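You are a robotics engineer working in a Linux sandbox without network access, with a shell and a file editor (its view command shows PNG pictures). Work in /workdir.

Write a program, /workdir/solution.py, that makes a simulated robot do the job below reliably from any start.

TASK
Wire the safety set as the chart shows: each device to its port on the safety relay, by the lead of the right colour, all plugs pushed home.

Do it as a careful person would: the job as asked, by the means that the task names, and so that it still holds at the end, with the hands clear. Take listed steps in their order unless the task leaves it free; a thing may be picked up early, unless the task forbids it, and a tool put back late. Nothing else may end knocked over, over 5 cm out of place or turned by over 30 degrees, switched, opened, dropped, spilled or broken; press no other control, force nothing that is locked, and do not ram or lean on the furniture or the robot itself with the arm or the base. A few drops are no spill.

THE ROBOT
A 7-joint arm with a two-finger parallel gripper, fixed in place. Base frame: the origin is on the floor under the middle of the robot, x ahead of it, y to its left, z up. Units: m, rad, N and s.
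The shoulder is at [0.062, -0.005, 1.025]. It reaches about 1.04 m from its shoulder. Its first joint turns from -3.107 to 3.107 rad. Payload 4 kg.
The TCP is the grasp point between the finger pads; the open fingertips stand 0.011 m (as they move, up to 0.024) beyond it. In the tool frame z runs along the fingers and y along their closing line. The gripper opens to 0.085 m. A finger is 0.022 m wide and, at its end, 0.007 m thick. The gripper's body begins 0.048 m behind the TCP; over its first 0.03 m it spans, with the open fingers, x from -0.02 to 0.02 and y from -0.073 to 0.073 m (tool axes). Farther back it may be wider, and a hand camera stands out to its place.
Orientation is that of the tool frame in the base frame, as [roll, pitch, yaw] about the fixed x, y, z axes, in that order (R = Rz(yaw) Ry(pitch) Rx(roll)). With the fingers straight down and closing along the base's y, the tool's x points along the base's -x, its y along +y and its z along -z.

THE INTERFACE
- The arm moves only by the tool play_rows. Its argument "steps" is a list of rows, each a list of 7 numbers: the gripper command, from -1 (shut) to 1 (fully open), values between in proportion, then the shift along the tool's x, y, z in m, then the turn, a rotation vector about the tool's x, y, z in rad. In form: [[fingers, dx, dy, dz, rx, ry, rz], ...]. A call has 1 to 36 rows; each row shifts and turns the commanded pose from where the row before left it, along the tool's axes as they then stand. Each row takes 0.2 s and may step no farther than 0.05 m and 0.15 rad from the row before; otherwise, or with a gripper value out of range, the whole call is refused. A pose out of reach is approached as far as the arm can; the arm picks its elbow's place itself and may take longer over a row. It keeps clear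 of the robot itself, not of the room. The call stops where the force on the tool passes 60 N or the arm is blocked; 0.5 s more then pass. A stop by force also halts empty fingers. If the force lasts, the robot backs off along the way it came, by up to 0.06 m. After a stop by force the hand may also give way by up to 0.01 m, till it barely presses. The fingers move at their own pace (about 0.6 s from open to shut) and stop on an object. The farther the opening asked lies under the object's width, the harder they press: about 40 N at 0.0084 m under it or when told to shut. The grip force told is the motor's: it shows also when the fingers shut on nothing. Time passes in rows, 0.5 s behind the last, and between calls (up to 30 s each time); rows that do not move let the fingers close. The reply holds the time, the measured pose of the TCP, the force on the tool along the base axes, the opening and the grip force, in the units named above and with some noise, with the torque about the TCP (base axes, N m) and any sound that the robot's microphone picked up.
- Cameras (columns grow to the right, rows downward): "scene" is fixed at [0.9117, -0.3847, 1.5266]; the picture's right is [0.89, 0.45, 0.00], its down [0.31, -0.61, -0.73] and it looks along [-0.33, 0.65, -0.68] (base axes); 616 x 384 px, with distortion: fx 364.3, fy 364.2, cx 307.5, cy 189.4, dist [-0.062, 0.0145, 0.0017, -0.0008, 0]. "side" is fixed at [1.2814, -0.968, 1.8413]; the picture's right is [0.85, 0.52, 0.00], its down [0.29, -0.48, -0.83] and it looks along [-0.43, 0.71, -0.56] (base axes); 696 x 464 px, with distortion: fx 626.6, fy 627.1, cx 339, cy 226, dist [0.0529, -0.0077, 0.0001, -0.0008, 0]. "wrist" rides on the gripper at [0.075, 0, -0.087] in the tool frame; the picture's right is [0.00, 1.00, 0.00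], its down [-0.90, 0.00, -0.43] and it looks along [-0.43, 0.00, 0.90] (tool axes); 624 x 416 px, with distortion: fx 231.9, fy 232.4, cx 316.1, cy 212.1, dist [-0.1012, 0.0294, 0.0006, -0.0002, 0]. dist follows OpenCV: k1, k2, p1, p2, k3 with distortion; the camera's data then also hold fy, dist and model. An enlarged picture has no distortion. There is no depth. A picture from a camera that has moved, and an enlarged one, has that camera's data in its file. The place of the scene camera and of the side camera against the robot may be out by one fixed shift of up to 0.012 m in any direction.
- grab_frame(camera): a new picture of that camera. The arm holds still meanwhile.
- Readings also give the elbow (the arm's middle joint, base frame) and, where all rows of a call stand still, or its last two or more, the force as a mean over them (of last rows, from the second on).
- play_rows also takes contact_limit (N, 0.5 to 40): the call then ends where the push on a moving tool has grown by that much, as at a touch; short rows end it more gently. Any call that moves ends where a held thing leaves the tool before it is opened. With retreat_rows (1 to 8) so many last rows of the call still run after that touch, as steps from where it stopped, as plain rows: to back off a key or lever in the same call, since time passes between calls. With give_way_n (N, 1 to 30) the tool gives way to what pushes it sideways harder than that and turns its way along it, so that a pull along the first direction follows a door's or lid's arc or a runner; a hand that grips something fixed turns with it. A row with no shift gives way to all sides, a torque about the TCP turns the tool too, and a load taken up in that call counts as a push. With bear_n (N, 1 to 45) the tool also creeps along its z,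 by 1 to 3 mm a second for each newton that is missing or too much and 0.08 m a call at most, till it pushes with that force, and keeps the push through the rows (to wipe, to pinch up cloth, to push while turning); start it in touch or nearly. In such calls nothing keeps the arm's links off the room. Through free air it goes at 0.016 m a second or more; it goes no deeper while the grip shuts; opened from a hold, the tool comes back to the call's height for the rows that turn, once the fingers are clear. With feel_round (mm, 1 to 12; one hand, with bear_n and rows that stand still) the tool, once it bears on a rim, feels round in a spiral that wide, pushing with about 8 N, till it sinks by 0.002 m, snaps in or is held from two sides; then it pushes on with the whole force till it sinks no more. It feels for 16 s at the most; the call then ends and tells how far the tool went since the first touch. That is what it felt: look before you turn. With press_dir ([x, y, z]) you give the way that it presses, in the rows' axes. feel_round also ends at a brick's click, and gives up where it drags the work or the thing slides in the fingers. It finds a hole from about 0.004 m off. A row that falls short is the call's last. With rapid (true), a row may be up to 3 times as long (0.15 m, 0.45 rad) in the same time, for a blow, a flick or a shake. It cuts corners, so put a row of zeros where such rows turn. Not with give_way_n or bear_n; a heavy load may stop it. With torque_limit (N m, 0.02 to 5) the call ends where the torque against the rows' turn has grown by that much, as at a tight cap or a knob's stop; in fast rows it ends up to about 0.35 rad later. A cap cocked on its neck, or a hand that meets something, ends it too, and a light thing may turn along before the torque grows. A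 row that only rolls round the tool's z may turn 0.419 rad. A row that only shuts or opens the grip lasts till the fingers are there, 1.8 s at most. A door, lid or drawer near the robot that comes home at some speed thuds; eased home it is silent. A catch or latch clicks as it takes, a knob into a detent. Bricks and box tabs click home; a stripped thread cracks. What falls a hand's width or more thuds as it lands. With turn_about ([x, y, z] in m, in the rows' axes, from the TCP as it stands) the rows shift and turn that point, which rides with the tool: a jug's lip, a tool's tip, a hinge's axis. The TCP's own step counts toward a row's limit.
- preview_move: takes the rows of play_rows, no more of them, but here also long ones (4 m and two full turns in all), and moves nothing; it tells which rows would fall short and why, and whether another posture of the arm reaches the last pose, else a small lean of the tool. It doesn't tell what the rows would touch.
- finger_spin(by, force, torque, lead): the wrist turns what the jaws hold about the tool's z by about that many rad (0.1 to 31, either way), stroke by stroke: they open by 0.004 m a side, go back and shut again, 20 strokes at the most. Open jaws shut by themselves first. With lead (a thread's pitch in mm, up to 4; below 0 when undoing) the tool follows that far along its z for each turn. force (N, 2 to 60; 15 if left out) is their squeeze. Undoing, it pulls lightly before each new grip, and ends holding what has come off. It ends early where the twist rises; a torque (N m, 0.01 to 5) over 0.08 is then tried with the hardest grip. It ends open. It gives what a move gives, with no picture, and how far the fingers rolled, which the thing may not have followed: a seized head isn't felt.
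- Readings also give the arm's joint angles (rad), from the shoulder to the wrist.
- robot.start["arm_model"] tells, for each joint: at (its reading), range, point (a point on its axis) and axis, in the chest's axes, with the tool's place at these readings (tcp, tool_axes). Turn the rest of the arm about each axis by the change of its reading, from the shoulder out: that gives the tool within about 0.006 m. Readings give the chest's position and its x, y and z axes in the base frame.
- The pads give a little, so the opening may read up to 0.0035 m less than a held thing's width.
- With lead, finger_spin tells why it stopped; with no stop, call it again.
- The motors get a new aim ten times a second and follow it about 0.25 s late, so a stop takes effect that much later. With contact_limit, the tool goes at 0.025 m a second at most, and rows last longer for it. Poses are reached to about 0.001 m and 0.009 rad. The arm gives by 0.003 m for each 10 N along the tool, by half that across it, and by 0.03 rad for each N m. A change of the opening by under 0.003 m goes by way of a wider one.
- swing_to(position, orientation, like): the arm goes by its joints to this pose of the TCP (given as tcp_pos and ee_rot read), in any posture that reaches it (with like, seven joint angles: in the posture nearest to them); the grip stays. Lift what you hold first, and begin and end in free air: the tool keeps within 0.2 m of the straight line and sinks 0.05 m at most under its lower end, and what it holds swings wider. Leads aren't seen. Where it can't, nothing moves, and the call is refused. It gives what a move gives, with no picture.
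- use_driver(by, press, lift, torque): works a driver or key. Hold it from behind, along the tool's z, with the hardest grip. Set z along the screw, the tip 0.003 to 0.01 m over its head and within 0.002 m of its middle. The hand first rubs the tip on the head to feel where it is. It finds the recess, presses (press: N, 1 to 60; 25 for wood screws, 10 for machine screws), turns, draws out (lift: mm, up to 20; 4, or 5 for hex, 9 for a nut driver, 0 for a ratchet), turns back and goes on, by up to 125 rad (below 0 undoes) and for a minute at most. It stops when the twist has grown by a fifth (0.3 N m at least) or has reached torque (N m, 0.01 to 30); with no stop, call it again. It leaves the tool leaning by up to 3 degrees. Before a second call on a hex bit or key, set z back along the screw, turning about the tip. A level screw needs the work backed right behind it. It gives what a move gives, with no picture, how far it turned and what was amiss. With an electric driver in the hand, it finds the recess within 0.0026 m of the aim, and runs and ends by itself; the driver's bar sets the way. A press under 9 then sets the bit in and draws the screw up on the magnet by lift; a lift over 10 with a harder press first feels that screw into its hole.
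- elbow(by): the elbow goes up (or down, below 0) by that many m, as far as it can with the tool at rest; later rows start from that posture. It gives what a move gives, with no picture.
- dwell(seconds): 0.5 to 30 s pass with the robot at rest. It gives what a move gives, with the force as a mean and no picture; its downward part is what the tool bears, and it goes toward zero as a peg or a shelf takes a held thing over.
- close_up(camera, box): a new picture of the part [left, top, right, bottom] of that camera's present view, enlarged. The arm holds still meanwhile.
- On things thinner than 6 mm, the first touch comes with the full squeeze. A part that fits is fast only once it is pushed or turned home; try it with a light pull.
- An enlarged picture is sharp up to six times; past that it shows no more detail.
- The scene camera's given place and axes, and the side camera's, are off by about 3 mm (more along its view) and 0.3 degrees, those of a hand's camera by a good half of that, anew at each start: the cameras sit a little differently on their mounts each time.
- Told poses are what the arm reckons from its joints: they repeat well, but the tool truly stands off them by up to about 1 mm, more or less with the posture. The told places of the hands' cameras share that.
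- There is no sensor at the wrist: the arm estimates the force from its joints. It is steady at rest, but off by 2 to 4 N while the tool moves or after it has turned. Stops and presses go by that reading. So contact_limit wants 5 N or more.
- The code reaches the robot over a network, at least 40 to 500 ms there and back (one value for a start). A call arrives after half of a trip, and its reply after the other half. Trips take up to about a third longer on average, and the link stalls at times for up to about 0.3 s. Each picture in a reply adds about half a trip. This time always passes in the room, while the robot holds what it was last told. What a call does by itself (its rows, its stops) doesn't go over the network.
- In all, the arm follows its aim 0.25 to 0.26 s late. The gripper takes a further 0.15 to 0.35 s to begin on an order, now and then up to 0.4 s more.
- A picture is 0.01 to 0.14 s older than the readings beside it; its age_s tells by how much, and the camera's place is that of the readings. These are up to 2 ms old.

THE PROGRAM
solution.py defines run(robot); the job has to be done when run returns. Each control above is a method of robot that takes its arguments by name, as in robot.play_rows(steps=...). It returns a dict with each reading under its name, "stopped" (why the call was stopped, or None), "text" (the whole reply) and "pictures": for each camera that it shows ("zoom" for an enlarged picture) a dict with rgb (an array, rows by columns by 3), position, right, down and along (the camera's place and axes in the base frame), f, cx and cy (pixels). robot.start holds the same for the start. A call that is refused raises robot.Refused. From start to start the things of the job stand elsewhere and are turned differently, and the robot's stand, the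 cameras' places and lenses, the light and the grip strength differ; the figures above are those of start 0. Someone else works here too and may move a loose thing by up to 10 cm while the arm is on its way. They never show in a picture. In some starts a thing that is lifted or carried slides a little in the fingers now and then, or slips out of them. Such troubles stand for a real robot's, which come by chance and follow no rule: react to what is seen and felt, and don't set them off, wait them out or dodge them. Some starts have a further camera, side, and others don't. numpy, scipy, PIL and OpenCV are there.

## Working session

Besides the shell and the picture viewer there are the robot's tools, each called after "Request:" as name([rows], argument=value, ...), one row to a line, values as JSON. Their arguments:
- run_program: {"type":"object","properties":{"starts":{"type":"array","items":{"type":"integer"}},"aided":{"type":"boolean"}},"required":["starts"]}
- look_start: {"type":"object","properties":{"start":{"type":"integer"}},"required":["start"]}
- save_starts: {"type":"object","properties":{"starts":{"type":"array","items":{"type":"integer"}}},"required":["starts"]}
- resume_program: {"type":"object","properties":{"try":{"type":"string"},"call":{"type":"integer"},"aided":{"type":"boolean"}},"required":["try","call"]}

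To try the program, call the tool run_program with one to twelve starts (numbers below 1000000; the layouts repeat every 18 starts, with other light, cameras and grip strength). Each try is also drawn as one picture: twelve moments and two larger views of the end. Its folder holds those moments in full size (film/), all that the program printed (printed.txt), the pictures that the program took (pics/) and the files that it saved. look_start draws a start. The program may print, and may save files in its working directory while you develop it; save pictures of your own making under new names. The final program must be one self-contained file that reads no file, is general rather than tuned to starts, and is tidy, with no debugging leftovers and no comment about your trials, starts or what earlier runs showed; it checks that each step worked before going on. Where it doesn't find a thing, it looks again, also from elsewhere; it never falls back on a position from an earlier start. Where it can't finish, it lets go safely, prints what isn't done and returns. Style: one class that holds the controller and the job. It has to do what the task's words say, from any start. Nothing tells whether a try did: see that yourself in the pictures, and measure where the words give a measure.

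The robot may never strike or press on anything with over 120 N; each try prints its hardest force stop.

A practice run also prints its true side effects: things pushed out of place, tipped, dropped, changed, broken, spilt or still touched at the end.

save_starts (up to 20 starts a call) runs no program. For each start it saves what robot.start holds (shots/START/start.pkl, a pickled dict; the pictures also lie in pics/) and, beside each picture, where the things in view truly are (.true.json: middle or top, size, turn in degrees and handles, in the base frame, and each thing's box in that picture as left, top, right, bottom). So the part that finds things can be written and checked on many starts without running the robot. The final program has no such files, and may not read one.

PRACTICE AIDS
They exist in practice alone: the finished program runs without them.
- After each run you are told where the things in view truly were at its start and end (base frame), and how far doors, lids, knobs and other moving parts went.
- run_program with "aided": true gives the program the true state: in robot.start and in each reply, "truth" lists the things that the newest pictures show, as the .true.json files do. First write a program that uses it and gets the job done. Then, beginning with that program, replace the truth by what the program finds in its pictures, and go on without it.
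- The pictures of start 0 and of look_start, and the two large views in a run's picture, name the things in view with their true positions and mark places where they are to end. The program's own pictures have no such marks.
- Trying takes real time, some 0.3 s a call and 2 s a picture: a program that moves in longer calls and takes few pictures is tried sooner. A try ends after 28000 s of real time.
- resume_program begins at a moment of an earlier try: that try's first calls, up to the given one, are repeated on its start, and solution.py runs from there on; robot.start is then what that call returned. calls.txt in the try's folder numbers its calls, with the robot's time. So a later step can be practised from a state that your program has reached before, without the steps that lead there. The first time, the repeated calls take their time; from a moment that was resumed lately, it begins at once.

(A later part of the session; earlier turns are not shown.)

Request:
run_program(starts=[234,235,236,237,240,242,244,248,249,250,260,267], aided=false)

```text
start 234: the program ran to its end; ended at 825 s after 417 calls; force stops 0; side effects: none; picture: runs/033_start234/film.png
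truly, at the start (base frame, m): yellow lead middle [0.587, 0.078, 0.743]; yellow plug middle [0.689, 0.126, 0.748], turned -79.0 degrees; yellow plug middle [0.7, 0.072, 0.748], turned -79.0 degrees; blue lead middle [0.224, 0.701, 0.743]; blue plug middle [0.29, 0.793, 0.748], turned -50.0 degrees; blue plug middle [0.326, 0.75, 0.748], turned -50.0 degrees; red lead middle [0.379, 0.609, 0.744]; red plug middle [0.45, 0.668, 0.748], turned -39.0 degrees; red plug middle [0.493, 0.632, 0.748], turned -39.0 degrees; orange lead middle [0.4, 0.344, 0.743]; orange plug middle [0.245, 0.464, 0.748], turned -133.0 degrees; orange plug middle [0.556, 0.226, 0.748], turned 58.0 degrees; green lead middle [0.851, -0.004, 0.743]; green plug middle [0.858, 0.109, 0.748], turned -18.0 degrees; green plug middle [0.91, 0.092, 0.748], turned -18.0 degrees
truly, at the end (base frame, m): yellow lead middle [0.317, 0.367, 0.761]; yellow plug middle [0.324, 0.501, 0.778], turned -44.0 degrees; yellow plug middle [0.448, 0.376, 0.778], turned -45.0 degrees; blue lead middle [0.367, 0.318, 0.758]; blue plug middle [0.373, 0.451, 0.778], turned -45.0 degrees; blue plug middle [0.499, 0.325, 0.778], turned -45.0 degrees; red lead middle [0.436, 0.288, 0.763]; red plug middle [0.574, 0.25, 0.778], turned -45.0 degrees; red plug middle [0.423, 0.402, 0.778], turned -45.0 degrees; orange lead middle [0.485, 0.211, 0.756]; orange plug middle [0.622, 0.202, 0.778], turned 133.0 degrees; orange plug middle [0.474, 0.351, 0.778], turned 136.0 degrees; green lead middle [0.531, 0.162, 0.759]; green plug middle [0.525, 0.3, 0.778], turned -45.0 degrees; green plug middle [0.67, 0.154, 0.778], turned -45.0 degrees; wiring chart middle [0.789, 0.442, 0.873], turned -36.0 degrees
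All leads are wired and pushed home.

start 235: the program ran to its end; ended at 953 s after 477 calls; force stops 0; side effects: none; picture: runs/033_start235/film.png
truly, at the start (base frame, m): yellow lead middle [0.418, -0.279, 0.743]; yellow plug middle [0.531, -0.274, 0.748], turned -102.0 degrees; yellow plug middle [0.519, -0.328, 0.748], turned -102.0 degrees; blue lead middle [0.38, 0.488, 0.743]; blue plug middle [0.493, 0.484, 0.748], turned -106.0 degrees; blue plug middle [0.478, 0.431, 0.748], turned -106.0 degrees; red lead middle [0.531, 0.398, 0.743]; red plug middle [0.644, 0.425, 0.748], turned -103.0 degrees; orange lead middle [0.388, 0.097, 0.743]; orange plug middle [0.397, 0.293, 0.748], turned 172.0 degrees; orange plug middle [0.382, -0.098, 0.748], turned 3.0 degrees; green lead middle [0.445, -0.492, 0.743]; green plug middle [0.535, -0.423, 0.748], turned -67.0 degrees; green plug middle [0.557, -0.474, 0.748], turned -67.0 degrees; wiring chart middle [0.777, -0.079, 0.873], turned -94.0 degrees
truly, at the end (base frame, m): yellow lead middle [0.384, 0.186, 0.761]; yellow plug middle [0.483, 0.275, 0.778], turned -90.0 degrees; yellow plug middle [0.483, 0.099, 0.778], turned -90.0 degrees; blue lead middle [0.384, 0.116, 0.759]; blue plug middle [0.483, 0.205, 0.778], turned -90.0 degrees; blue plug middle [0.483, 0.027, 0.778], turned -90.0 degrees; red lead middle [0.393, 0.022, 0.758]; red plug middle [0.483, 0.135, 0.778], turned -90.0 degrees; red plug middle [0.483, -0.079, 0.778], turned -90.0 degrees; orange lead middle [0.393, -0.044, 0.756]; orange plug middle [0.483, 0.063, 0.778], turned -90.0 degrees; orange plug middle [0.483, -0.147, 0.778], turned 91.0 degrees; green lead middle [0.389, -0.111, 0.759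]; green plug middle [0.483, -0.009, 0.778], turned -90.0 degrees; green plug middle [0.483, -0.215, 0.778], turned -90.0 degrees; wiring chart middle [0.777, -0.079, 0.873], turned -94.0 degrees
All leads are wired and pushed home.

start 236: the program ran to its end; ended at 847 s after 411 calls; force stops 0; side effects: none; picture: runs/033_start236/film.png
truly, at the start (base frame, m): yellow lead middle [0.58, -0.416, 0.743]; yellow plug middle [0.678, -0.36, 0.748], turned -75.0 degrees; yellow plug middle [0.693, -0.414, 0.748], turned -75.0 degrees; blue lead middle [0.365, 0.387, 0.743]; blue plug middle [0.476, 0.41, 0.748], turned -92.0 degrees; blue plug middle [0.474, 0.355, 0.748], turned -92.0 degrees; red lead middle [0.56, 0.295, 0.743]; red plug middle [0.667, 0.329, 0.748], turned -87.0 degrees; red plug middle [0.67, 0.273, 0.748], turned -87.0 degrees; orange lead middle [0.387, -0.03, 0.743]; orange plug middle [0.39, 0.166, 0.748], turned 174.0 degrees; orange plug middle [0.387, -0.226, 0.748], turned 5.0 degrees; green lead middle [0.503, -0.485, 0.743]; green plug middle [0.617, -0.494, 0.748], turned -104.0 degrees; green plug middle [0.598, -0.545, 0.748], turned -111.0 degrees
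truly, at the end (base frame, m): yellow lead middle [0.384, 0.086, 0.761]; yellow plug middle [0.483, 0.175, 0.778], turned -90.0 degrees; yellow plug middle [0.483, -0.001, 0.778], turned -90.0 degrees; blue lead middle [0.384, 0.015, 0.758]; blue plug middle [0.482, 0.105, 0.778], turned -90.0 degrees; blue plug middle [0.483, -0.073, 0.778], turned -90.0 degrees; red lead middle [0.392, -0.073, 0.757]; red plug middle [0.483, 0.035, 0.778], turned -90.0 degrees; red plug middle [0.483, -0.179, 0.778], turned -90.0 degrees; orange lead middle [0.393, -0.141, 0.756]; orange plug middle [0.483, -0.037, 0.778], turned 90.0 degrees; orange plug middle [0.483, -0.247, 0.778], turned -91.0 degrees; green lead middle [0.388, -0.21, 0.758]; green plug middle [0.483, -0.109, 0.778], turned -90.0 degrees; green plug middle [0.481, -0.315, 0.778], turned -90.0 degrees; wiring chart middle [0.732, -0.019, 0.873], turned -89.0 degrees
All leads are wired and pushed home.

start 237: the program ran to its end; ended at 877 s after 451 calls; force stops 0; side effects: none; picture: runs/033_start237/film.png
truly, at the start (base frame, m): yellow lead middle [0.613, 0.039, 0.743]; yellow plug middle [0.667, 0.138, 0.748], turned -43.0 degrees; yellow plug middle [0.708, 0.1, 0.748], turned -43.0 degrees; blue lead middle [0.11, 0.664, 0.743]; blue plug middle [0.137, 0.773, 0.748], turned -28.0 degrees; blue plug middle [0.186, 0.747, 0.748], turned -28.0 degrees; red lead middle [0.288, 0.655, 0.743]; red plug middle [0.328, 0.761, 0.748], turned -35.0 degrees; red plug middle [0.373, 0.729, 0.748], turned -35.0 degrees; orange lead middle [0.444, 0.32, 0.743]; orange plug middle [0.302, 0.455, 0.748], turned -139.0 degrees; orange plug middle [0.587, 0.186, 0.748], turned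 52.0 degrees; green lead middle [0.889, 0.049, 0.743]; green plug middle [0.885, 0.162, 0.748], turned -12.0 degrees; green plug middle [0.939, 0.151, 0.748], turned -12.0 degrees
truly, at the end (base frame, m): yellow lead middle [0.282, 0.402, 0.76]; yellow plug middle [0.288, 0.536, 0.778], turned -45.0 degrees; yellow plug middle [0.413, 0.412, 0.778], turned -45.0 degrees; blue lead middle [0.33, 0.354, 0.758]; blue plug middle [0.338, 0.487, 0.778], turned -45.0 degrees; blue plug middle [0.463, 0.36, 0.777], turned -45.0 degrees; red lead middle [0.398, 0.297, 0.757]; red plug middle [0.387, 0.437, 0.778], turned -44.0 degrees; red plug middle [0.538, 0.286, 0.778], turned -45.0 degrees; orange lead middle [0.451, 0.247, 0.755]; orange plug middle [0.587, 0.238, 0.778], turned -46.0 degrees; orange plug middle [0.438, 0.386, 0.778], turned 136.0 degrees; green lead middle [0.494, 0.198, 0.759]; green plug middle [0.489, 0.335, 0.777], turned -44.0 degrees; green plug middle [0.635, 0.19, 0.778], turned -45.0 degrees; wiring chart middle [0.715, 0.536, 0.873], turned -36.0 degrees
All leads are wired and pushed home.

start 240: the program ran to its end; ended at 772 s after 377 calls; force stops 0; side effects: none; picture: runs/033_start240/film.png
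truly, at the start (base frame, m): yellow lead middle [0.757, 0.251, 0.743]; yellow plug middle [0.845, 0.322, 0.748], turned -66.0 degrees; yellow plug middle [0.868, 0.271, 0.748], turned -66.0 degrees; blue lead middle [0.078, 0.667, 0.743]; blue plug middle [0.122, 0.771, 0.748], turned -37.0 degrees; blue plug middle [0.166, 0.738, 0.748], turned -37.0 degrees; red lead middle [0.166, 0.534, 0.743]; red plug middle [0.154, 0.647, 0.748], turned -9.0 degrees; red plug middle [0.209, 0.638, 0.748], turned -9.0 degrees; orange lead middle [0.38, 0.381, 0.743]; orange plug middle [0.225, 0.501, 0.748], turned -133.0 degrees; orange plug middle [0.536, 0.262, 0.748], turned 58.0 degrees; green lead middle [0.649, 0.061, 0.743]; green plug middle [0.749, 0.114, 0.748], turned -76.0 degrees; green plug middle [0.762, 0.06, 0.748], turned -76.0 degrees
truly, at the end (base frame, m): yellow lead middle [0.283, 0.472, 0.761]; yellow plug middle [0.288, 0.607, 0.778], turned -45.0 degrees; yellow plug middle [0.413, 0.482, 0.778], turned -45.0 degrees; blue lead middle [0.332, 0.424, 0.758]; blue plug middle [0.338, 0.557, 0.778], turned -45.0 degrees; blue plug middle [0.464, 0.431, 0.778], turned -45.0 degrees; red lead middle [0.399, 0.367, 0.757]; red plug middle [0.387, 0.507, 0.778], turned -44.0 degrees; red plug middle [0.539, 0.357, 0.778], turned -45.0 degrees; orange lead middle [0.45, 0.318, 0.757]; orange plug middle [0.438, 0.457, 0.778], turned 135.0 degrees; orange plug middle [0.587, 0.308, 0.778], turned -44.0 degrees; green lead middle [0.495, 0.268, 0.759]; green plug middle [0.489, 0.406, 0.778], turned -45.0 degrees; green plug middle [0.635, 0.26, 0.778], turned -45.0 degrees; wiring chart middle [0.709, 0.606, 0.873], turned -35.0 degrees
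All leads are wired and pushed home.

start 242: the program ran to its end; ended at 935 s after 456 calls; force stops 0; side effects: none; picture: runs/033_start242/film.png
truly, at the start (base frame, m): yellow lead middle [0.801, 0.065, 0.743]; yellow plug middle [0.795, 0.178, 0.748], turned -12.0 degrees; yellow plug middle [0.849, 0.167, 0.748], turned -12.0 degrees; blue lead middle [0.199, 0.694, 0.743]; blue plug middle [0.265, 0.786, 0.748], turned -50.0 degrees; blue plug middle [0.301, 0.743, 0.748], turned -50.0 degrees; red lead middle [0.363, 0.568, 0.747]; red plug middle [0.399, 0.605, 0.748], turned -8.0 degrees; red plug middle [0.454, 0.597, 0.748], turned -8.0 degrees; orange lead middle [0.398, 0.266, 0.743]; orange plug middle [0.258, 0.403, 0.748], turned -139.0 degrees; orange plug middle [0.54, 0.131, 0.748], turned 51.0 degrees; green lead middle [0.805, -0.013, 0.745]; green plug middle [0.875, 0.076, 0.748], turned -53.0 degrees; green plug middle [0.91, 0.032, 0.748], turned -52.0 degrees; wiring chart middle [0.697, 0.471, 0.873], turned -52.0 degrees
truly, at the end (base frame, m): yellow lead middle [0.282, 0.332, 0.761]; yellow plug middle [0.288, 0.465, 0.778], turned -45.0 degrees; yellow plug middle [0.413, 0.341, 0.778], turned -45.0 degrees; blue lead middle [0.332, 0.282, 0.758]; blue plug middle [0.338, 0.416, 0.778], turned -45.0 degrees; blue plug middle [0.464, 0.29, 0.778], turned -46.0 degrees; red lead middle [0.452, 0.265, 0.778]; red plug middle [0.539, 0.214, 0.778], turned -44.0 degrees; red plug middle [0.387, 0.366, 0.778], turned 134.0 degrees; orange lead middle [0.45, 0.176, 0.756]; orange plug middle [0.438, 0.315, 0.778], turned -43.0 degrees; orange plug middle [0.587, 0.167, 0.778], turned 134.0 degrees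; green lead middle [0.495, 0.126, 0.76]; green plug middle [0.489, 0.265, 0.778], turned -45.0 degrees; green plug middle [0.635, 0.119, 0.778], turned -45.0 degrees; wiring chart middle [0.697, 0.471, 0.873], turned -52.0 degrees
All leads are wired and pushed home.

start 244: the program ran to its end; ended at 711 s after 381 calls; force stops 0; side effects: none; picture: runs/033_start244/film.png
truly, at the start (base frame, m): yellow lead middle [0.588, 0.128, 0.743]; yellow plug middle [0.635, 0.23, 0.748], turned -39.0 degrees; yellow plug middle [0.678, 0.195, 0.748], turned -39.0 degrees; blue lead middle [0.18, 0.755, 0.743]; blue plug middle [0.272, 0.816, 0.748], turned -65.0 degrees; blue plug middle [0.295, 0.766, 0.748], turned -65.0 degrees; red lead middle [0.103, 0.596, 0.743]; red plug middle [0.146, 0.7, 0.748], turned -37.0 degrees; red plug middle [0.19, 0.667, 0.748], turned -37.0 degrees; orange lead middle [0.368, 0.332, 0.743]; orange plug middle [0.231, 0.472, 0.748], turned -141.0 degrees; orange plug middle [0.507, 0.194, 0.748], turned 50.0 degrees; green lead middle [0.701, 0.054, 0.743]; green plug middle [0.742, 0.16, 0.748], turned -36.0 degrees; green plug middle [0.787, 0.128, 0.748], turned -36.0 degrees
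truly, at the end (base frame, m): yellow lead middle [0.21, 0.474, 0.761]; yellow plug middle [0.218, 0.607, 0.778], turned -45.0 degrees; yellow plug middle [0.342, 0.482, 0.778], turned -45.0 degrees; blue lead middle [0.258, 0.427, 0.759]; blue plug middle [0.267, 0.557, 0.778], turned -45.0 degrees; blue plug middle [0.393, 0.431, 0.778], turned -45.0 degrees; red lead middle [0.329, 0.368, 0.757]; red plug middle [0.317, 0.508, 0.778], turned -45.0 degrees; red plug middle [0.468, 0.356, 0.778], turned -45.0 degrees; orange lead middle [0.379, 0.317, 0.756]; orange plug middle [0.368, 0.457, 0.778], turned -45.0 degrees; orange plug middle [0.516, 0.308, 0.778], turned 135.0 degrees; green lead middle [0.424, 0.267, 0.759]; green plug middle [0.419, 0.406, 0.778], turned -45.0 degrees; green plug middle [0.564, 0.26, 0.778], turned -45.0 degrees; wiring chart middle [0.696, 0.549, 0.873], turned -37.0 degrees
All leads are wired and pushed home.

start 248: the program ran to its end; ended at 848 s after 425 calls; force stops 0; side effects: none; picture: runs/033_start248/film.png
truly, at the start (base frame, m): yellow lead middle [0.647, 0.049, 0.743]; yellow plug middle [0.692, 0.152, 0.748], turned -38.0 degrees; yellow plug middle [0.736, 0.118, 0.748], turned -38.0 degrees; blue lead middle [0.032, 0.653, 0.743]; blue plug middle [0.127, 0.715, 0.748], turned -71.0 degrees; blue plug middle [0.145, 0.662, 0.748], turned -71.0 degrees; red lead middle [0.151, 0.445, 0.743]; red plug middle [0.143, 0.558, 0.748], turned -10.0 degrees; red plug middle [0.197, 0.548, 0.748], turned -10.0 degrees; orange lead middle [0.307, 0.302, 0.743]; orange plug middle [0.143, 0.409, 0.748], turned -128.0 degrees; orange plug middle [0.472, 0.197, 0.748], turned 62.0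 degrees; green lead middle [0.662, -0.109, 0.743]; green plug middle [0.685, 0.002, 0.748], turned -26.0 degrees; green plug middle [0.734, -0.023, 0.748], turned -26.0 degrees
truly, at the end (base frame, m): yellow lead middle [0.246, 0.367, 0.761]; yellow plug middle [0.253, 0.501, 0.778], turned -45.0 degrees; yellow plug middle [0.378, 0.376, 0.778], turned -45.0 degrees; blue lead middle [0.296, 0.318, 0.759]; blue plug middle [0.303, 0.451, 0.778], turned -45.0 degrees; blue plug middle [0.428, 0.325, 0.778], turned -45.0 degrees; red lead middle [0.364, 0.261, 0.757]; red plug middle [0.352, 0.402, 0.778], turned -45.0 degrees; red plug middle [0.503, 0.25, 0.778], turned -45.0 degrees; orange lead middle [0.415, 0.212, 0.756]; orange plug middle [0.403, 0.351, 0.778], turned -45.0 degrees; orange plug middle [0.552, 0.202, 0.778], turned 136.0 degrees; green lead middle [0.459, 0.162, 0.758]; green plug middle [0.454, 0.3, 0.778], turned -45.0 degrees; green plug middle [0.599, 0.153, 0.777], turned -44.0 degrees; wiring chart middle [0.755, 0.423, 0.873], turned -58.0 degrees
All leads are wired and pushed home.

start 249: the program ran to its end; ended at 822 s after 417 calls; force stops 0; side effects: none; picture: runs/033_start249/film.png
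truly, at the start (base frame, m): yellow lead middle [0.769, 0.214, 0.745]; yellow plug middle [0.755, 0.321, 0.748], turned -47.0 degrees; yellow plug middle [0.793, 0.281, 0.748], turned -47.0 degrees; blue lead middle [0.146, 0.703, 0.743]; blue plug middle [0.251, 0.746, 0.748], turned -82.0 degrees; blue plug middle [0.259, 0.691, 0.748], turned -82.0 degrees; red lead middle [0.279, 0.628, 0.743]; red plug middle [0.352, 0.713, 0.748], turned -55.0 degrees; red plug middle [0.384, 0.668, 0.748], turned -55.0 degrees; orange lead middle [0.467, 0.245, 0.743]; orange plug middle [0.313, 0.366, 0.748], turned -133.0 degrees; orange plug middle [0.623, 0.127, 0.748], turned 58.0 degrees; green lead middle [0.735, -0.039, 0.743]; green plug middle [0.821, 0.035, 0.748], turned -64.0 degrees; green plug middle [0.846, -0.015, 0.748], turned -64.0 degrees
truly, at the end (base frame, m): yellow lead middle [0.355, 0.375, 0.773]; yellow plug middle [0.448, 0.376, 0.778], turned -45.0 degrees; yellow plug middle [0.324, 0.501, 0.778], turned -45.0 degrees; blue lead middle [0.367, 0.318, 0.759]; blue plug middle [0.373, 0.451, 0.778], turned -45.0 degrees; blue plug middle [0.499, 0.325, 0.778], turned -45.0 degrees; red lead middle [0.434, 0.261, 0.757]; red plug middle [0.423, 0.402, 0.778], turned -45.0 degrees; red plug middle [0.574, 0.25, 0.778], turned -45.0 degrees; orange lead middle [0.485, 0.211, 0.756]; orange plug middle [0.622, 0.202, 0.778], turned 134.0 degrees; orange plug middle [0.474, 0.351, 0.778], turned 136.0 degrees; green lead middle [0.53, 0.162, 0.759]; green plug middle [0.525, 0.3, 0.778], turned -45.0 degrees; green plug middle [0.67, 0.154, 0.778], turned -45.0 degrees
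All leads are wired and pushed home.

start 250: the program ran to its end; ended at 1001 s after 472 calls; force stops 0; side effects: none; picture: runs/033_start250/film.png
truly, at the start (base frame, m): yellow lead middle [0.634, -0.067, 0.745]; yellow plug middle [0.644, 0.046, 0.748], turned -19.0 degrees; yellow plug middle [0.696, 0.028, 0.748], turned -21.0 degrees; blue lead middle [0.137, 0.572, 0.743]; blue plug middle [0.147, 0.685, 0.748], turned -19.0 degrees; blue plug middle [0.199, 0.666, 0.748], turned -19.0 degrees; red lead middle [0.133, 0.435, 0.743]; red plug middle [0.189, 0.533, 0.748], turned -44.0 degrees; red plug middle [0.229, 0.494, 0.748], turned -44.0 degrees; orange lead middle [0.395, 0.251, 0.743]; orange plug middle [0.301, 0.423, 0.748], turned -156.0 degrees; orange plug middle [0.492, 0.081, 0.748], turned 34.0 degrees; green lead middle [0.725, -0.059, 0.743]; green plug middle [0.819, 0.005, 0.748], turned -70.0 degrees; green plug middle [0.838, -0.048, 0.748], turned -71.0 degrees
truly, at the end (base frame, m): yellow lead middle [0.282, 0.332, 0.76]; yellow plug middle [0.288, 0.465, 0.778], turned -45.0 degrees; yellow plug middle [0.413, 0.341, 0.778], turned -45.0 degrees; blue lead middle [0.332, 0.282, 0.758]; blue plug middle [0.338, 0.416, 0.778], turned -45.0 degrees; blue plug middle [0.464, 0.29, 0.778], turned -45.0 degrees; red lead middle [0.398, 0.227, 0.757]; red plug middle [0.387, 0.366, 0.778], turned -45.0 degrees; red plug middle [0.538, 0.215, 0.778], turned -45.0 degrees; orange lead middle [0.45, 0.176, 0.756]; orange plug middle [0.438, 0.315, 0.778], turned -44.0 degrees; orange plug middle [0.587, 0.167, 0.778], turned 136.0 degrees; green lead middle [0.496, 0.126, 0.759]; green plug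 middle [0.489, 0.265, 0.778], turned -45.0 degrees; green plug middle [0.635, 0.119, 0.778], turned -45.0 degrees; wiring chart middle [0.732, 0.416, 0.873], turned -54.0 degrees
All leads are wired and pushed home.

start 260: the program ran to its end; ended at 1602 s after 842 calls; force stops 0; side effects: ss red lead a on the floor; ss red lead b on the floor; picture: runs/033_start260/film.png
truly, at the start (base frame, m): yellow lead middle [0.801, 0.065, 0.743]; yellow plug middle [0.795, 0.178, 0.748], turned -12.0 degrees; yellow plug middle [0.849, 0.167, 0.748], turned -12.0 degrees; blue lead middle [0.199, 0.694, 0.743]; blue plug middle [0.265, 0.786, 0.748], turned -50.0 degrees; blue plug middle [0.301, 0.743, 0.748], turned -50.0 degrees; red lead middle [0.363, 0.568, 0.747]; red plug middle [0.399, 0.605, 0.748], turned -8.0 degrees; red plug middle [0.454, 0.597, 0.748], turned -8.0 degrees; orange lead middle [0.398, 0.266, 0.743]; orange plug middle [0.258, 0.403, 0.748], turned -139.0 degrees; orange plug middle [0.54, 0.131, 0.748], turned 51.0 degrees; green lead middle [0.805, -0.013, 0.745]; green plug middle [0.875, 0.076, 0.748], turned -53.0 degrees; green plug middle [0.91, 0.032, 0.748], turned -52.0 degrees
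truly, at the end (base frame, m): yellow lead middle [0.287, 0.328, 0.761]; yellow plug middle [0.288, 0.465, 0.778], turned -45.0 degrees; yellow plug middle [0.413, 0.34, 0.778], turned -43.0 degrees; blue lead middle [0.331, 0.283, 0.757]; blue plug middle [0.338, 0.416, 0.778], turned -45.0 degrees; blue plug middle [0.464, 0.29, 0.778], turned -45.0 degrees; red lead middle [2.074, -0.888, 0.006]; red plug middle [1.96, -0.958, 0.008], turned -180.0 degrees; red plug middle [2.134, -0.767, 0.008], turned 46.0 degrees; orange lead middle [0.448, 0.178, 0.755]; orange plug middle [0.438, 0.315, 0.778], turned 133.0 degrees; orange plug middle [0.587, 0.167, 0.778], turned -45.0 degrees; green lead middle [0.508, 0.122, 0.762]; green plug middle [0.635, 0.119, 0.778], turned -44.0 degrees; green plug middle [0.489, 0.265, 0.778], turned -45.0 degrees; wiring chart middle [0.697, 0.471, 0.873], turned -52.0 degrees
dev stop KeyboardInterrupt('dev limit') ['red']

start 267: the program ran to its end; ended at 819 s after 428 calls; force stops 0; side effects: none; picture: runs/033_start267/film.png
truly, at the start (base frame, m): yellow lead middle [0.769, 0.214, 0.745]; yellow plug middle [0.755, 0.321, 0.748], turned -47.0 degrees; yellow plug middle [0.793, 0.281, 0.748], turned -47.0 degrees; blue lead middle [0.146, 0.703, 0.743]; blue plug middle [0.251, 0.746, 0.748], turned -82.0 degrees; blue plug middle [0.259, 0.691, 0.748], turned -82.0 degrees; red lead middle [0.279, 0.628, 0.743]; red plug middle [0.352, 0.713, 0.748], turned -55.0 degrees; red plug middle [0.384, 0.668, 0.748], turned -55.0 degrees; orange lead middle [0.467, 0.245, 0.743]; orange plug middle [0.313, 0.366, 0.748], turned -133.0 degrees; orange plug middle [0.623, 0.127, 0.748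], turned 58.0 degrees; green lead middle [0.735, -0.039, 0.743]; green plug middle [0.821, 0.035, 0.748], turned -64.0 degrees; green plug middle [0.846, -0.015, 0.748], turned -64.0 degrees
truly, at the end (base frame, m): yellow lead middle [0.336, 0.36, 0.763]; yellow plug middle [0.324, 0.501, 0.778], turned -45.0 degrees; yellow plug middle [0.448, 0.376, 0.778], turned -45.0 degrees; blue lead middle [0.367, 0.318, 0.759]; blue plug middle [0.373, 0.451, 0.778], turned -45.0 degrees; blue plug middle [0.499, 0.325, 0.778], turned -45.0 degrees; red lead middle [0.434, 0.261, 0.758]; red plug middle [0.423, 0.402, 0.778], turned -45.0 degrees; red plug middle [0.574, 0.25, 0.778], turned -45.0 degrees; orange lead middle [0.485, 0.211, 0.756]; orange plug middle [0.622, 0.202, 0.778], turned 135.0 degrees; orange plug middle [0.474, 0.351, 0.778], turned 136.0 degrees; green lead middle [0.529, 0.162, 0.759]; green plug middle [0.525, 0.3, 0.778], turned -45.0 degrees; green plug middle [0.67, 0.154, 0.778], turned -45.0 degrees
All leads are wired and pushed home.
```

```bash
cd /workdir && W=240 ./L 33 260 | head -150
```

```text
 TOUCH [[0.0, 0.0, 0.8, 0.0, 0.0], [0.0, 0.0, 0.0, 0.0, 0.92], [1.0, 0.0, 0.0, 0.0, 0.0], [0.0, 1.0, 0.0, 0 [[0.49, 0.98, 0.65, 0.56, 0.54], [0.75, 0.48, 0.5, 0.98, 0.41], [0.98, 0.46, 0.6, 0.66, 0.35], [0.66 [[0.8, 0.52, 0.53, 0.4, 0.44], 
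102 orange: pick(-0.08,0.19,1.6 c-0.1) #27 first(-0.11 0.0 -1.0 0.05) h0.7 push0.0
169 orange: pick(-0.13,-0.31,-1.3 c1.0) #36 second(-0.21) h0.6 push-0.2
220 red: pick(0.07,0.28,4.7 t0.2 cable-0.192 lie-5.3) park([-0.1 0.11] 1.57 1.46)
284 red: NOGRIP
334 red: NOGRIP
387 blue: pick(0.19,0.40,-0.1 t0.2 c1.0) #82 fit0.77 first(-0.1 -0.036 1.0 0.0) h0. push-0.2
457 blue: pick(-0.07,0.15,0.7 cable0.064 c-1.0) ~2.7 ~15.2 h12.6 ~14.9 h-0.2 second(0.142) h-0.2 push-0.3
520 yellow: pick(0.17,-0.40,0.5 o22 t0.2 c0.9) #102 fit0.73 first(-0.1 0.036 1.0 0.0) h-0.8 push3.2(no snap) push-0.7
597 yellow: pick(-0.10,0.18,0.4 cable0.144 c-1.0) ~~ ~3.2 ~15.9 h20.2 ~14.9 h-0.2 second(0.212) h-0.3 push0.1
668 green: pick(0.13,-0.49,6.2 t0.4 cable0.129 c-1.0) ~~ ~2.4 ~2.7 park([-0.12 0.35] -0.2 1.73)
766 green: pick(0.16,0.42,1.2 t0.2 c0.8) #129 fit0.64 first(-0.1 -0.072 -1.0 0.84) h-2. push-0.2
828 green: NOGRIP pull(-0.072) !!847  heard: pop first(-0.1 -0.278 1.0 1.0) h1.4 push-0.7
886 green: NOGRIP pull(-0.278) !!906  heard: pop first(-0.1 -0.072 -1.0 1.29) h-0.3 push-0.4
944 green: pick(-0.17,-0.38,-2.2 c-1.0) #148 second(-0.278) h1.7 push-0.7
998 red: NOGRIP
1030 red: NOGRIP
1062 red: NOGRIP
1095 red: NOGRIP
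1128 red: NOGRIP
1161 red: NOGRIP
1197 red: NOGRIP
1234 red: NOGRIP
1267 red: NOGRIP
1302 red: NOGRIP
1335 red: NOGRIP
1370 red: NOGRIP
1405 red: NOGRIP
1439 red: NOGRIP
1472 red: NOGRIP
1506 red: NOGRIP
1538 red: NOGRIP
1572 red: return self.play([(pose[:3], tool_axes(*pose[3:])) for pose in map(self.leaned, path[1:])], **option ~~~~~~~~~^^^^^^^^^^^^^^^^^^^^^^^^^^^^^^^^^^^^^^^^^^^^^^^^^^^^^^^^^^^^^^^^^^^^^^^^^^^^^^^^^^^^^^ File "solution.py", line 790, in 
```

```bash
cd /workdir && wc -l src/*.py && cat src/00_head.py src/60_class.py
```

```text
   86 src/00_head.py
    8 src/05_dev.py
   95 src/10_geom.py
   60 src/20_rack.py
   85 src/30_chart.py
  315 src/40_leads.py
  217 src/60_class.py
   98 src/62_find.py
  249 src/64_grip.py
  270 src/66_wire.py
   33 src/90_dev.py
   26 src/95_job.py
 1542 total
"""Wires the safety set as its chart shows.

The program finds the rack of devices, reads the chart, and then takes the leads one by one:
it grips a plug, lays the lead out in front of the rack, pushes the plug into its relay port,
and does the same with the other plug at the device.

Most places are in the rack's frame: the origin is on the table under the relay's middle port,
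x points into the rack, y along it to the left and z up. Lengths are in metres.
"""
from collections import Counter, namedtuple
from itertools import product

import cv2
import numpy as np
from scipy import ndimage
from scipy.optimize import least_squares, linear_sum_assignment, minimize
from scipy.spatial.transform import Rotation

# The rack: sockets along its face, and its parts as boxes (x0, x1, y0, y1, top).
PORT_Y = (0.072, 0.036, 0.0, -0.036, -0.072)
DEVICE_Y = (0.212, 0.142, -0.142, -0.210, -0.278)
SOCKET_Z = 0.038
RELAY_LENGTH, RELAY_DEPTH, RACK_TOP = 0.200, 0.094, 0.058
RACK_BOXES = ((0.0, 0.094, -0.100, 0.100, 0.060), (0.0, 0.084, -0.308, 0.242, 0.060),
              (-0.006, 0.100, -0.316, 0.250, 0.004),
              (0.050, 0.080, 0.126, 0.158, 0.182), (0.050, 0.080, 0.196, 0.228, 0.182),
              (0.046, 0.080, -0.164, -0.120, 0.092), (0.040, 0.080, -0.230, -0.190, 0.122),
              (0.035, 0.084, -0.303, -0.253, 0.097))
BENCH = (-0.24, 0.39, -0.655, 0.585)
USUAL_BENCH_HEIGHT = 0.75
LANDING_X, LEAD_LENGTH, LAID_LENGTH, LEAD_DROP, ARCH_DEPTH = -0.10, 0.384, 0.32, 0.40, 0.16
LAYING_PATH = ((0.0, 0.98), (0.10, 0.95), (0.25, 0.90), (0.42, 0.82), (0.75, 0.62), (0.92, 0.42))
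SEARCH_SPOTS = ((0.0, 0.40), (0.0, -0.44), (-0.12, 0.0), (0.17, 0.22), (0.14, -0.26), (0.12, 0.0))

# The chart: a leaning board with a row for each device (name, coloured bar, port number).
CHART_LEAN, CHART_WIDTH, CHART_HEIGHT = np.radians(60), 0.42, 0.305
CHART_ROWS = (0.207, 0.163, 0.118, 0.074, 0.030)
CHART_NAME, CHART_BAR, CHART_NUMBER = (-0.205, -0.036), (-0.030, 0.118), (0.128, 0.179)

# A plug, measured forwards from the middle of its coloured body, and its cable.
PLUG_RADIUS, NUT_RADIUS, PIN_RADIUS, CABLE_RADIUS = 0.0075, 0.0080, 0.0039, 0.0021
PLUG_Z, BOOT_RADII = 0.0078, (0.0043, 0.00345)
BOOT_END, BODY_END, NUT_END, PIN_END = -0.0245, 0.0135, 0.0226, 0.0336

# The arm, and the hand as boxes in the tool frame (x0, x1, half width, whether it widens with the opening, z0, z1).
UPPER_ARM, FOREARM, TOOL_LENGTH = 0.4208, 0.3144, 0.3095
WRIST_REACH = (0.262, 0.729)
WRIST_BEND, UPPER_ARM_RISE, ELBOW_SWING = 1.93, 1.41, 0.75
ROLL_RANGE = 2.6
FINGERTIP, PAD_HALF_WIDTH, FINGER_THICKNESS = 0.024, 0.011, 0.007
HAND_BOXES = ((-0.011, 0.011, 0.007, True, -0.013, 0.024), (-0.007, 0.007, 0.0135, True, -0.020, 0.0175),
              (-0.014, 0.014, 0.029, True, -0.040, -0.017), (-0.019, 0.019, 0.056, False, -0.050, -0.022),
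              (-0.020, 0.020, 0.068, False, -0.100, -0.050), (-0.052, 0.040, 0.038, False, -0.130, -0.075),
              (0.040, 0.097, 0.046, False, -0.130, -0.084), (-0.048, 0.076, 0.048, False, -0.200, -0.130),
              (-0.048, 0.048, 0.048, False, -0.340, -0.200))

# Finger openings, the gaps read on nothing and on a plug's body, and heights of the TCP.
FULL_OPENING, CATCHING_OPENING, PLUG_OPENING, CABLE_OPENING, SOCKET_OPENING = 0.085, 0.038, 0.028, 0.022, 0.022
EMPTY_GAP, PLUG_GAPS = 0.0012, (0.0125, 0.018)
HOLD_DEPTH, LOW_Z, SAFE_Z, HANG_Z = 0.017, 0.095, 0.31, 0.45
PLUG_TILTS, PLUG_ROLLS = (0.0, 0.1, 0.2, 0.3, 0.4), (0.0, 0.12, -0.12, 0.19, -0.19, 0.26, -0.26)
FIRM_TILT, LEAST_PLUG_OPENING, OWN_WIDTH = 0.45, 0.020, 0.025
CABLE_TILTS, CABLE_SKEWS = np.linspace(-0.8, 0.8, 17), np.linspace(-0.5, 0.5, 5)
SWING_ROWS, STROKES, LONGEST_TAIL = 6, (0.025, 0.043), 0.15

# How far a plug may seem to stand out when it is home, and how far when it stays in its socket without having clicked.
HOME_OUT, LODGED_OUT = 0.0012, 0.0065

# Seconds from a look over the bench, and from a close look, till the fingers have shut.
REACH_TIME, GRIP_TIME = 9.0, 4.5
MOST_STEPS = 40

HUES = {"red": (340, 10), "orange": (10, 34), "yellow": (34, 70), "green": (95, 175), "blue": (195, 250)}
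UP = np.array([0.0, 0.0, 1.0])

# A grip on a plug or a stretch of cable, with the fingers swung along it (tilt) and across it (roll).
# The fingertips stay above the bench by floor. The nearest plug is tail away along the cable, counted below zero
# where the grip only serves to carry the lead. The lead curls back on the left (1) or right (-1), and most of it
# lies at the angle lie from the part's heading. Once taken, the grip holds the part at a depth beyond the TCP.
Grip = namedtuple("Grip", "part opening tilt roll floor tail curl lie", defaults=(0.0, 0.0, 0.0, 0.0, 0.0, np.pi))
Hold = namedtuple("Hold", "depth tilt tail lie", defaults=(HOLD_DEPTH, 0.0, 0.0, np.pi))

# A place on a cable, with the length along it to a plug, the direction towards that, and how far it bends on the way.
Step = namedtuple("Step", "length place yaw bend")


class Wiring:
    """The robot's controller and the wiring job."""

    def __init__(self, robot):
        self.robot = robot
        self.start = self.reading = robot.start
        self.origin, self.axes = np.zeros(3), np.eye(3)
        self.opening = FULL_OPENING
        self.gains = {name: white_balance(p["rgb"]) for name, p in robot.start["pictures"].items()}
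        self.lens = robot.start["pictures"]["wrist"]
        position, axes = self.tool()
        self.mount = (axes.T @ (self.lens["position"] - position),
                      np.array([self.lens[k] for k in ("right", "down", "along")]) @ axes)
        self.mount_error = np.zeros(3)
        self.face_views = {}
        self.chart = None
        self.sockets = {}
        self.seated, self.heard = {}, set()
        self.maps, self.in_sight, self.speeds = {}, {}, {}
        self.hold = Hold()
        self.last_pick = np.zeros(2)
        self.bad_grips = []
        self.curls, self.landings, self.setbacks = Counter(), Counter(), Counter()

    # ------------------------------------------------------------ frames and pictures

    def tool(self):
        """The tool's place and axes as last read."""
        axes = Rotation.from_euler("xyz", self.reading["ee_rot"]).as_matrix()
        return (self.reading["tcp_pos"] - self.origin) @ self.axes, self.axes.T @ axes

    def shoulder(self):
        start = self.start
        return (np.add(start["chest position"], [*start["arm_model"]["point"][0][:2], 0]) - self.origin) @ self.axes

    def distance(self, place):
        """How far out from the shoulder a place is."""
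        return np.linalg.norm(np.asarray(place)[:2] - self.shoulder()[:2])

    def shift_frame(self, shift, turn=0.0):
        """Moves the working frame's origin to shift and turns the frame about the vertical."""
        self.origin, self.axes = self.origin + self.axes @ shift, self.axes @ turn_z(turn)

    def view(self, picture, camera):
        """A picture with balanced colours and its camera's place in the working frame."""
        view = {k: picture[k] for k in ("f", "fy", "cx", "cy", "dist") if k in picture}
        view["rgb"] = np.asarray(picture["rgb"], np.float32) * (self.gains[camera] / 255).astype(np.float32)
        view["eye"] = (picture["position"] - self.origin) @ self.axes
        view["axes"] = np.array([picture[k] for k in ("right", "down", "along")]) @ self.axes
        if camera == "wrist":
            view["tool_axes"] = self.tool()[1]
            view["eye"] += view["tool_axes"] @ self.mount_error
            view["tool"], view["opening"] = self.tool(), self.reading["finger_gap"]  # DEV
        self.dump(view)  # DEV
        return view

    def look(self, camera="wrist"):
        return self.view(self.robot.grab_frame(camera=camera)["pictures"][camera], camera)

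    def look_closely(self, points):
        """An enlarged hand-camera picture that holds the points."""
        position, axes = self.tool()
        now = dict(self.lens, eye=position + axes @ (self.mount[0] + self.mount_error), axes=self.mount[1] @ axes.T)
        size = np.array(self.lens["rgb"].shape[1::-1])
        pixels = np.clip(np.nan_to_num(project(now, points)), 0, size)
        low, high = pixels.min(0), pixels.max(0)
        span = size * np.clip(((high - low) / size).max(), 1 / 6, 0.95)
        corner = np.clip((low + high - span) / 2, 0, size - span)
        box = [int(v) for v in (*corner, *(corner + span))]
        return self.view(self.robot.close_up(camera="wrist", box=box)["pictures"]["zoom"], "wrist")

    # ------------------------------------------------------------ motion

    def bearing(self, position):
        offset = np.asarray(position)[:2] - self.shoulder()[:2]
        return np.arctan2(offset[1], offset[0])

    def middle_yaw(self, position):
        """The hand's yaw at which the last joint is about mid-range."""
        return self.bearing(position) + 0.1 + (0.8 - self.distance(position)) * (2.4 - 3.6 * position[2])

    def pose(self, position, yaw, tilt=0.0):
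        """A tool pose (x, y, z, yaw, swing along x and y), its yaw counted within the last joint's range."""
        middle = self.middle_yaw(position)
        return np.array([*position, middle + wrap(yaw - middle), *tilt * heading(yaw)[:2]])

    def present_pose(self):
        position, axes = self.tool()
        swing = axes[:2, 2] / np.sinc(np.arccos(np.clip(-axes[2, 2], -1, 1)) / np.pi)
        upright = tool_axes(0, *swing).T @ axes
        return self.pose(position, np.arctan2(upright[0, 1], upright[1, 1])) + [0, 0, 0, 0, *swing]

    def reaches(self, pose, roll=ROLL_RANGE + 0.15):
        """Whether the arm can take a pose with the elbow in its place and the upper arm well off the vertical."""
        axes = tool_axes(*pose[3:])
        span = pose[:3] - TOOL_LENGTH * axes[:, 2] - self.shoulder()
        length, bearing = np.linalg.norm(span), np.arctan2(span[1], span[0])
        if not WRIST_REACH[0] < length < WRIST_REACH[1]:
            return False
        rise = np.arcsin(span[2] / length)
        corner = np.arccos((UPPER_ARM ** 2 + length ** 2 - FOREARM ** 2) / (2 * UPPER_ARM * length))
        up, right = heading(bearing, rise + np.pi / 2), heading(bearing - np.pi / 2)
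        aside = np.cos(ELBOW_SWING) * up + np.sin(ELBOW_SWING) * right
        x, y, z = (span - UPPER_ARM * (np.cos(corner) * span / length + np.sin(corner) * aside)) @ axes / FOREARM
        return rise + corner < UPPER_ARM_RISE and z > np.cos(WRIST_BEND) and abs(np.arctan2(y, -x)) <= roll

    def leaned(self, pose):
        """The pose, with the hand turned and the fingertips swung out or in as little as it takes to reach it.

        A high pose is also kept far enough out for that.
        """
        outwards, pose = heading(self.bearing(pose)), pose.copy()
        nearest = np.interp(pose[2], (0.25, 0.31, 0.35, 0.45), (0.15, 0.25, 0.31, 0.39))
        pose[:3] += max(0.0, nearest - self.distance(pose)) * outwards
        pose[3] = np.clip(pose[3], *self.middle_yaw(pose) + np.array([-ROLL_RANGE, ROLL_RANGE]))
        options = (pose + [0, 0, 0, 0, *side * lean * outwards[:2]]
                   for lean in np.arange(0, 1.2, 0.02) for side in (1, -1))
        return next((option for option in options if self.reaches(option, np.pi)), pose)

    def send(self, rows, **options):
        """Plays rows that begin with an opening in place of the gripper command; returns whether all were done."""
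        steps = [[float(np.clip(2 * opening / FULL_OPENING - 1, -1, 1)), *map(float, move)] for opening, *move in rows]
        self.reading = self.robot.play_rows(steps=steps, **options)
        self.trace(self.__dict__.pop('aim_at', None))  # DEV
        lines = self.reading["text"].splitlines()
        self.heard |= {sound for sound, line in product(("snap", "pop"), lines) if "heard" in line and sound in line}
        return not self.reading["stopped"] and "out of reach" not in self.reading["text"]

    def play(self, poses, still=1, **options):
        """Runs through (position, axes) poses in rows of lawful length; returns whether the last one was reached."""
        rows, (position, axes) = [], self.tool()
        for next_position, next_axes in poses:
            shift, turn = next_position - position, Rotation.from_matrix(axes.T @ next_axes).as_rotvec()
            count = int(max(np.linalg.norm(shift) / 0.048, np.linalg.norm(turn) / 0.145)) + 1
            for _ in range(count):
                rows.append([self.opening, *shift @ axes / count, *turn / count])
                axes = axes @ Rotation.from_rotvec(turn / count).as_matrix()
            position = next_position
        rows += [[self.opening, 0, 0, 0, 0, 0, 0]] * still
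        self.aim_at = position  # DEV
        return all(self.send(rows[first:first + 36], **options) for first in range(0, len(rows), 36))

    def go(self, *targets, step=0.04, gently=False, **options):
        """Moves through poses in straight lines, leaning the tool where the arm needs that.

        Gently, the path is averaged over one swing of a hanging lead, which then stays calm.
        """
        path = self.present_pose()[None]
        for target in map(self.leaned, targets):
            change = target - path[-1]
            count = int(max(np.linalg.norm(change[:3]), 0.3 * np.linalg.norm(change[3:])) / step) + 1
            path = np.vstack([path, np.linspace(path[-1], target, count + 1)[1:]])
        if gently:
            path = np.pad(path, ((SWING_ROWS - 1,), (0,)), "edge")
            path = np.lib.stride_tricks.sliding_window_view(path, SWING_ROWS, 0).mean(2)
        return self.play([(pose[:3], tool_axes(*pose[3:])) for pose in map(self.leaned, path[1:])], **options)

    def slide(self, shift, **options):
        return self.go(self.present_pose() + [*shift, 0, 0, 0], **options)

    def elbow_swing(self):
        """The elbow's swing to the right round the arm's line, and how high over that line it can get."""
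        position, axes = self.tool()
        wrist = position - TOOL_LENGTH * axes[:, 2]
        right = heading(self.bearing(wrist) - np.pi / 2)
        up = np.cross(right, wrist - self.shoulder()) / np.linalg.norm(wrist - self.shoulder())
        elbow = (self.reading["elbow"] - self.origin) @ self.axes - self.shoulder()
        return np.arctan2(elbow @ right, elbow @ up), np.hypot(elbow @ right, elbow @ up) * up[2]

    def set_elbow(self):
        """Brings the elbow back to its place once it has drifted, unless it has crossed over."""
        swing, highest = self.elbow_swing()
        if swing > 0.05 and abs(swing - ELBOW_SWING) > 0.3:
            self.reading = self.robot.elbow(by=float(highest * (np.cos(ELBOW_SWING) - np.cos(swing))))
            self.trace()  # DEV
            self.log('  elbow', round(swing, 2), round(self.elbow_swing()[0], 2))  # DEV

    def rise(self):
        """Goes up to the safe height, and takes the working posture anew if the elbow or the wrist has crossed over."""
        if self.tool()[0][2] < SAFE_Z - 0.01:
            self.slide([0, 0, SAFE_Z - self.tool()[0][2]], still=0)
        if self.tool()[0][2] > SAFE_Z - 0.05 and (self.elbow_swing()[0] < 0.05 or self.reading["joint angles"][5] > 0):
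            self.log('  FLIP', self.reading["t"])  # DEV
            self.flip_wrist(self.bearing(self.tool()[0]))

    def travel(self, target):
        """Takes the empty hand up to the safe height, across to above the target, and down to it."""
        self.rise()
        arrived = self.tool()[0][2] > SAFE_Z - 0.05 and self.go(target + [0, 0, max(0.0, SAFE_Z - target[2]), 0, 0, 0])
        self.set_elbow()
        return arrived and (target[2] >= SAFE_Z or self.go(target))

    def set_fingers(self, opening):
        self.opening = opening
        self.play([], still=4)

    def arm_pose(self, joints):
        """The tool's place and axes in the base frame at the given joint angles."""
        model = self.start["arm_model"]
        rotation, shift = np.eye(3), np.array(self.start["chest position"])
        changes = np.subtract(joints, model["at"])
        for point, axis, change in zip(np.array(model["point"]), np.array(model["axis"]), changes):
            turn = Rotation.from_rotvec(axis * change).as_matrix()
            rotation, shift = rotation @ turn, shift + rotation @ (point - turn @ point)
        return rotation @ model["tcp"] + shift, rotation @ np.array(model["tool_axes"]).T

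    def flip_wrist(self, bearing):
        """Turns the wrist over, so that the last joint is mid-range when the camera is on the robot's side."""
        for wrist in ([0.55, 0.25, 2.6], [0.55 - np.pi, -0.25, 2.6 - np.pi]):
            joints = [bearing - 0.6, 0.1, -0.7, 1.85, *wrist]
            position, axes = self.arm_pose(joints)
            self.reading = self.robot.swing_to(position=position.tolist(), like=joints,
                                               orientation=Rotation.from_matrix(axes).as_euler("xyz").tolist())
            self.trace()  # DEV
        position = self.tool()[0]
        self.play([(position, tool_axes(*self.pose(position, self.bearing(position), 0.8)[3:]))])
```

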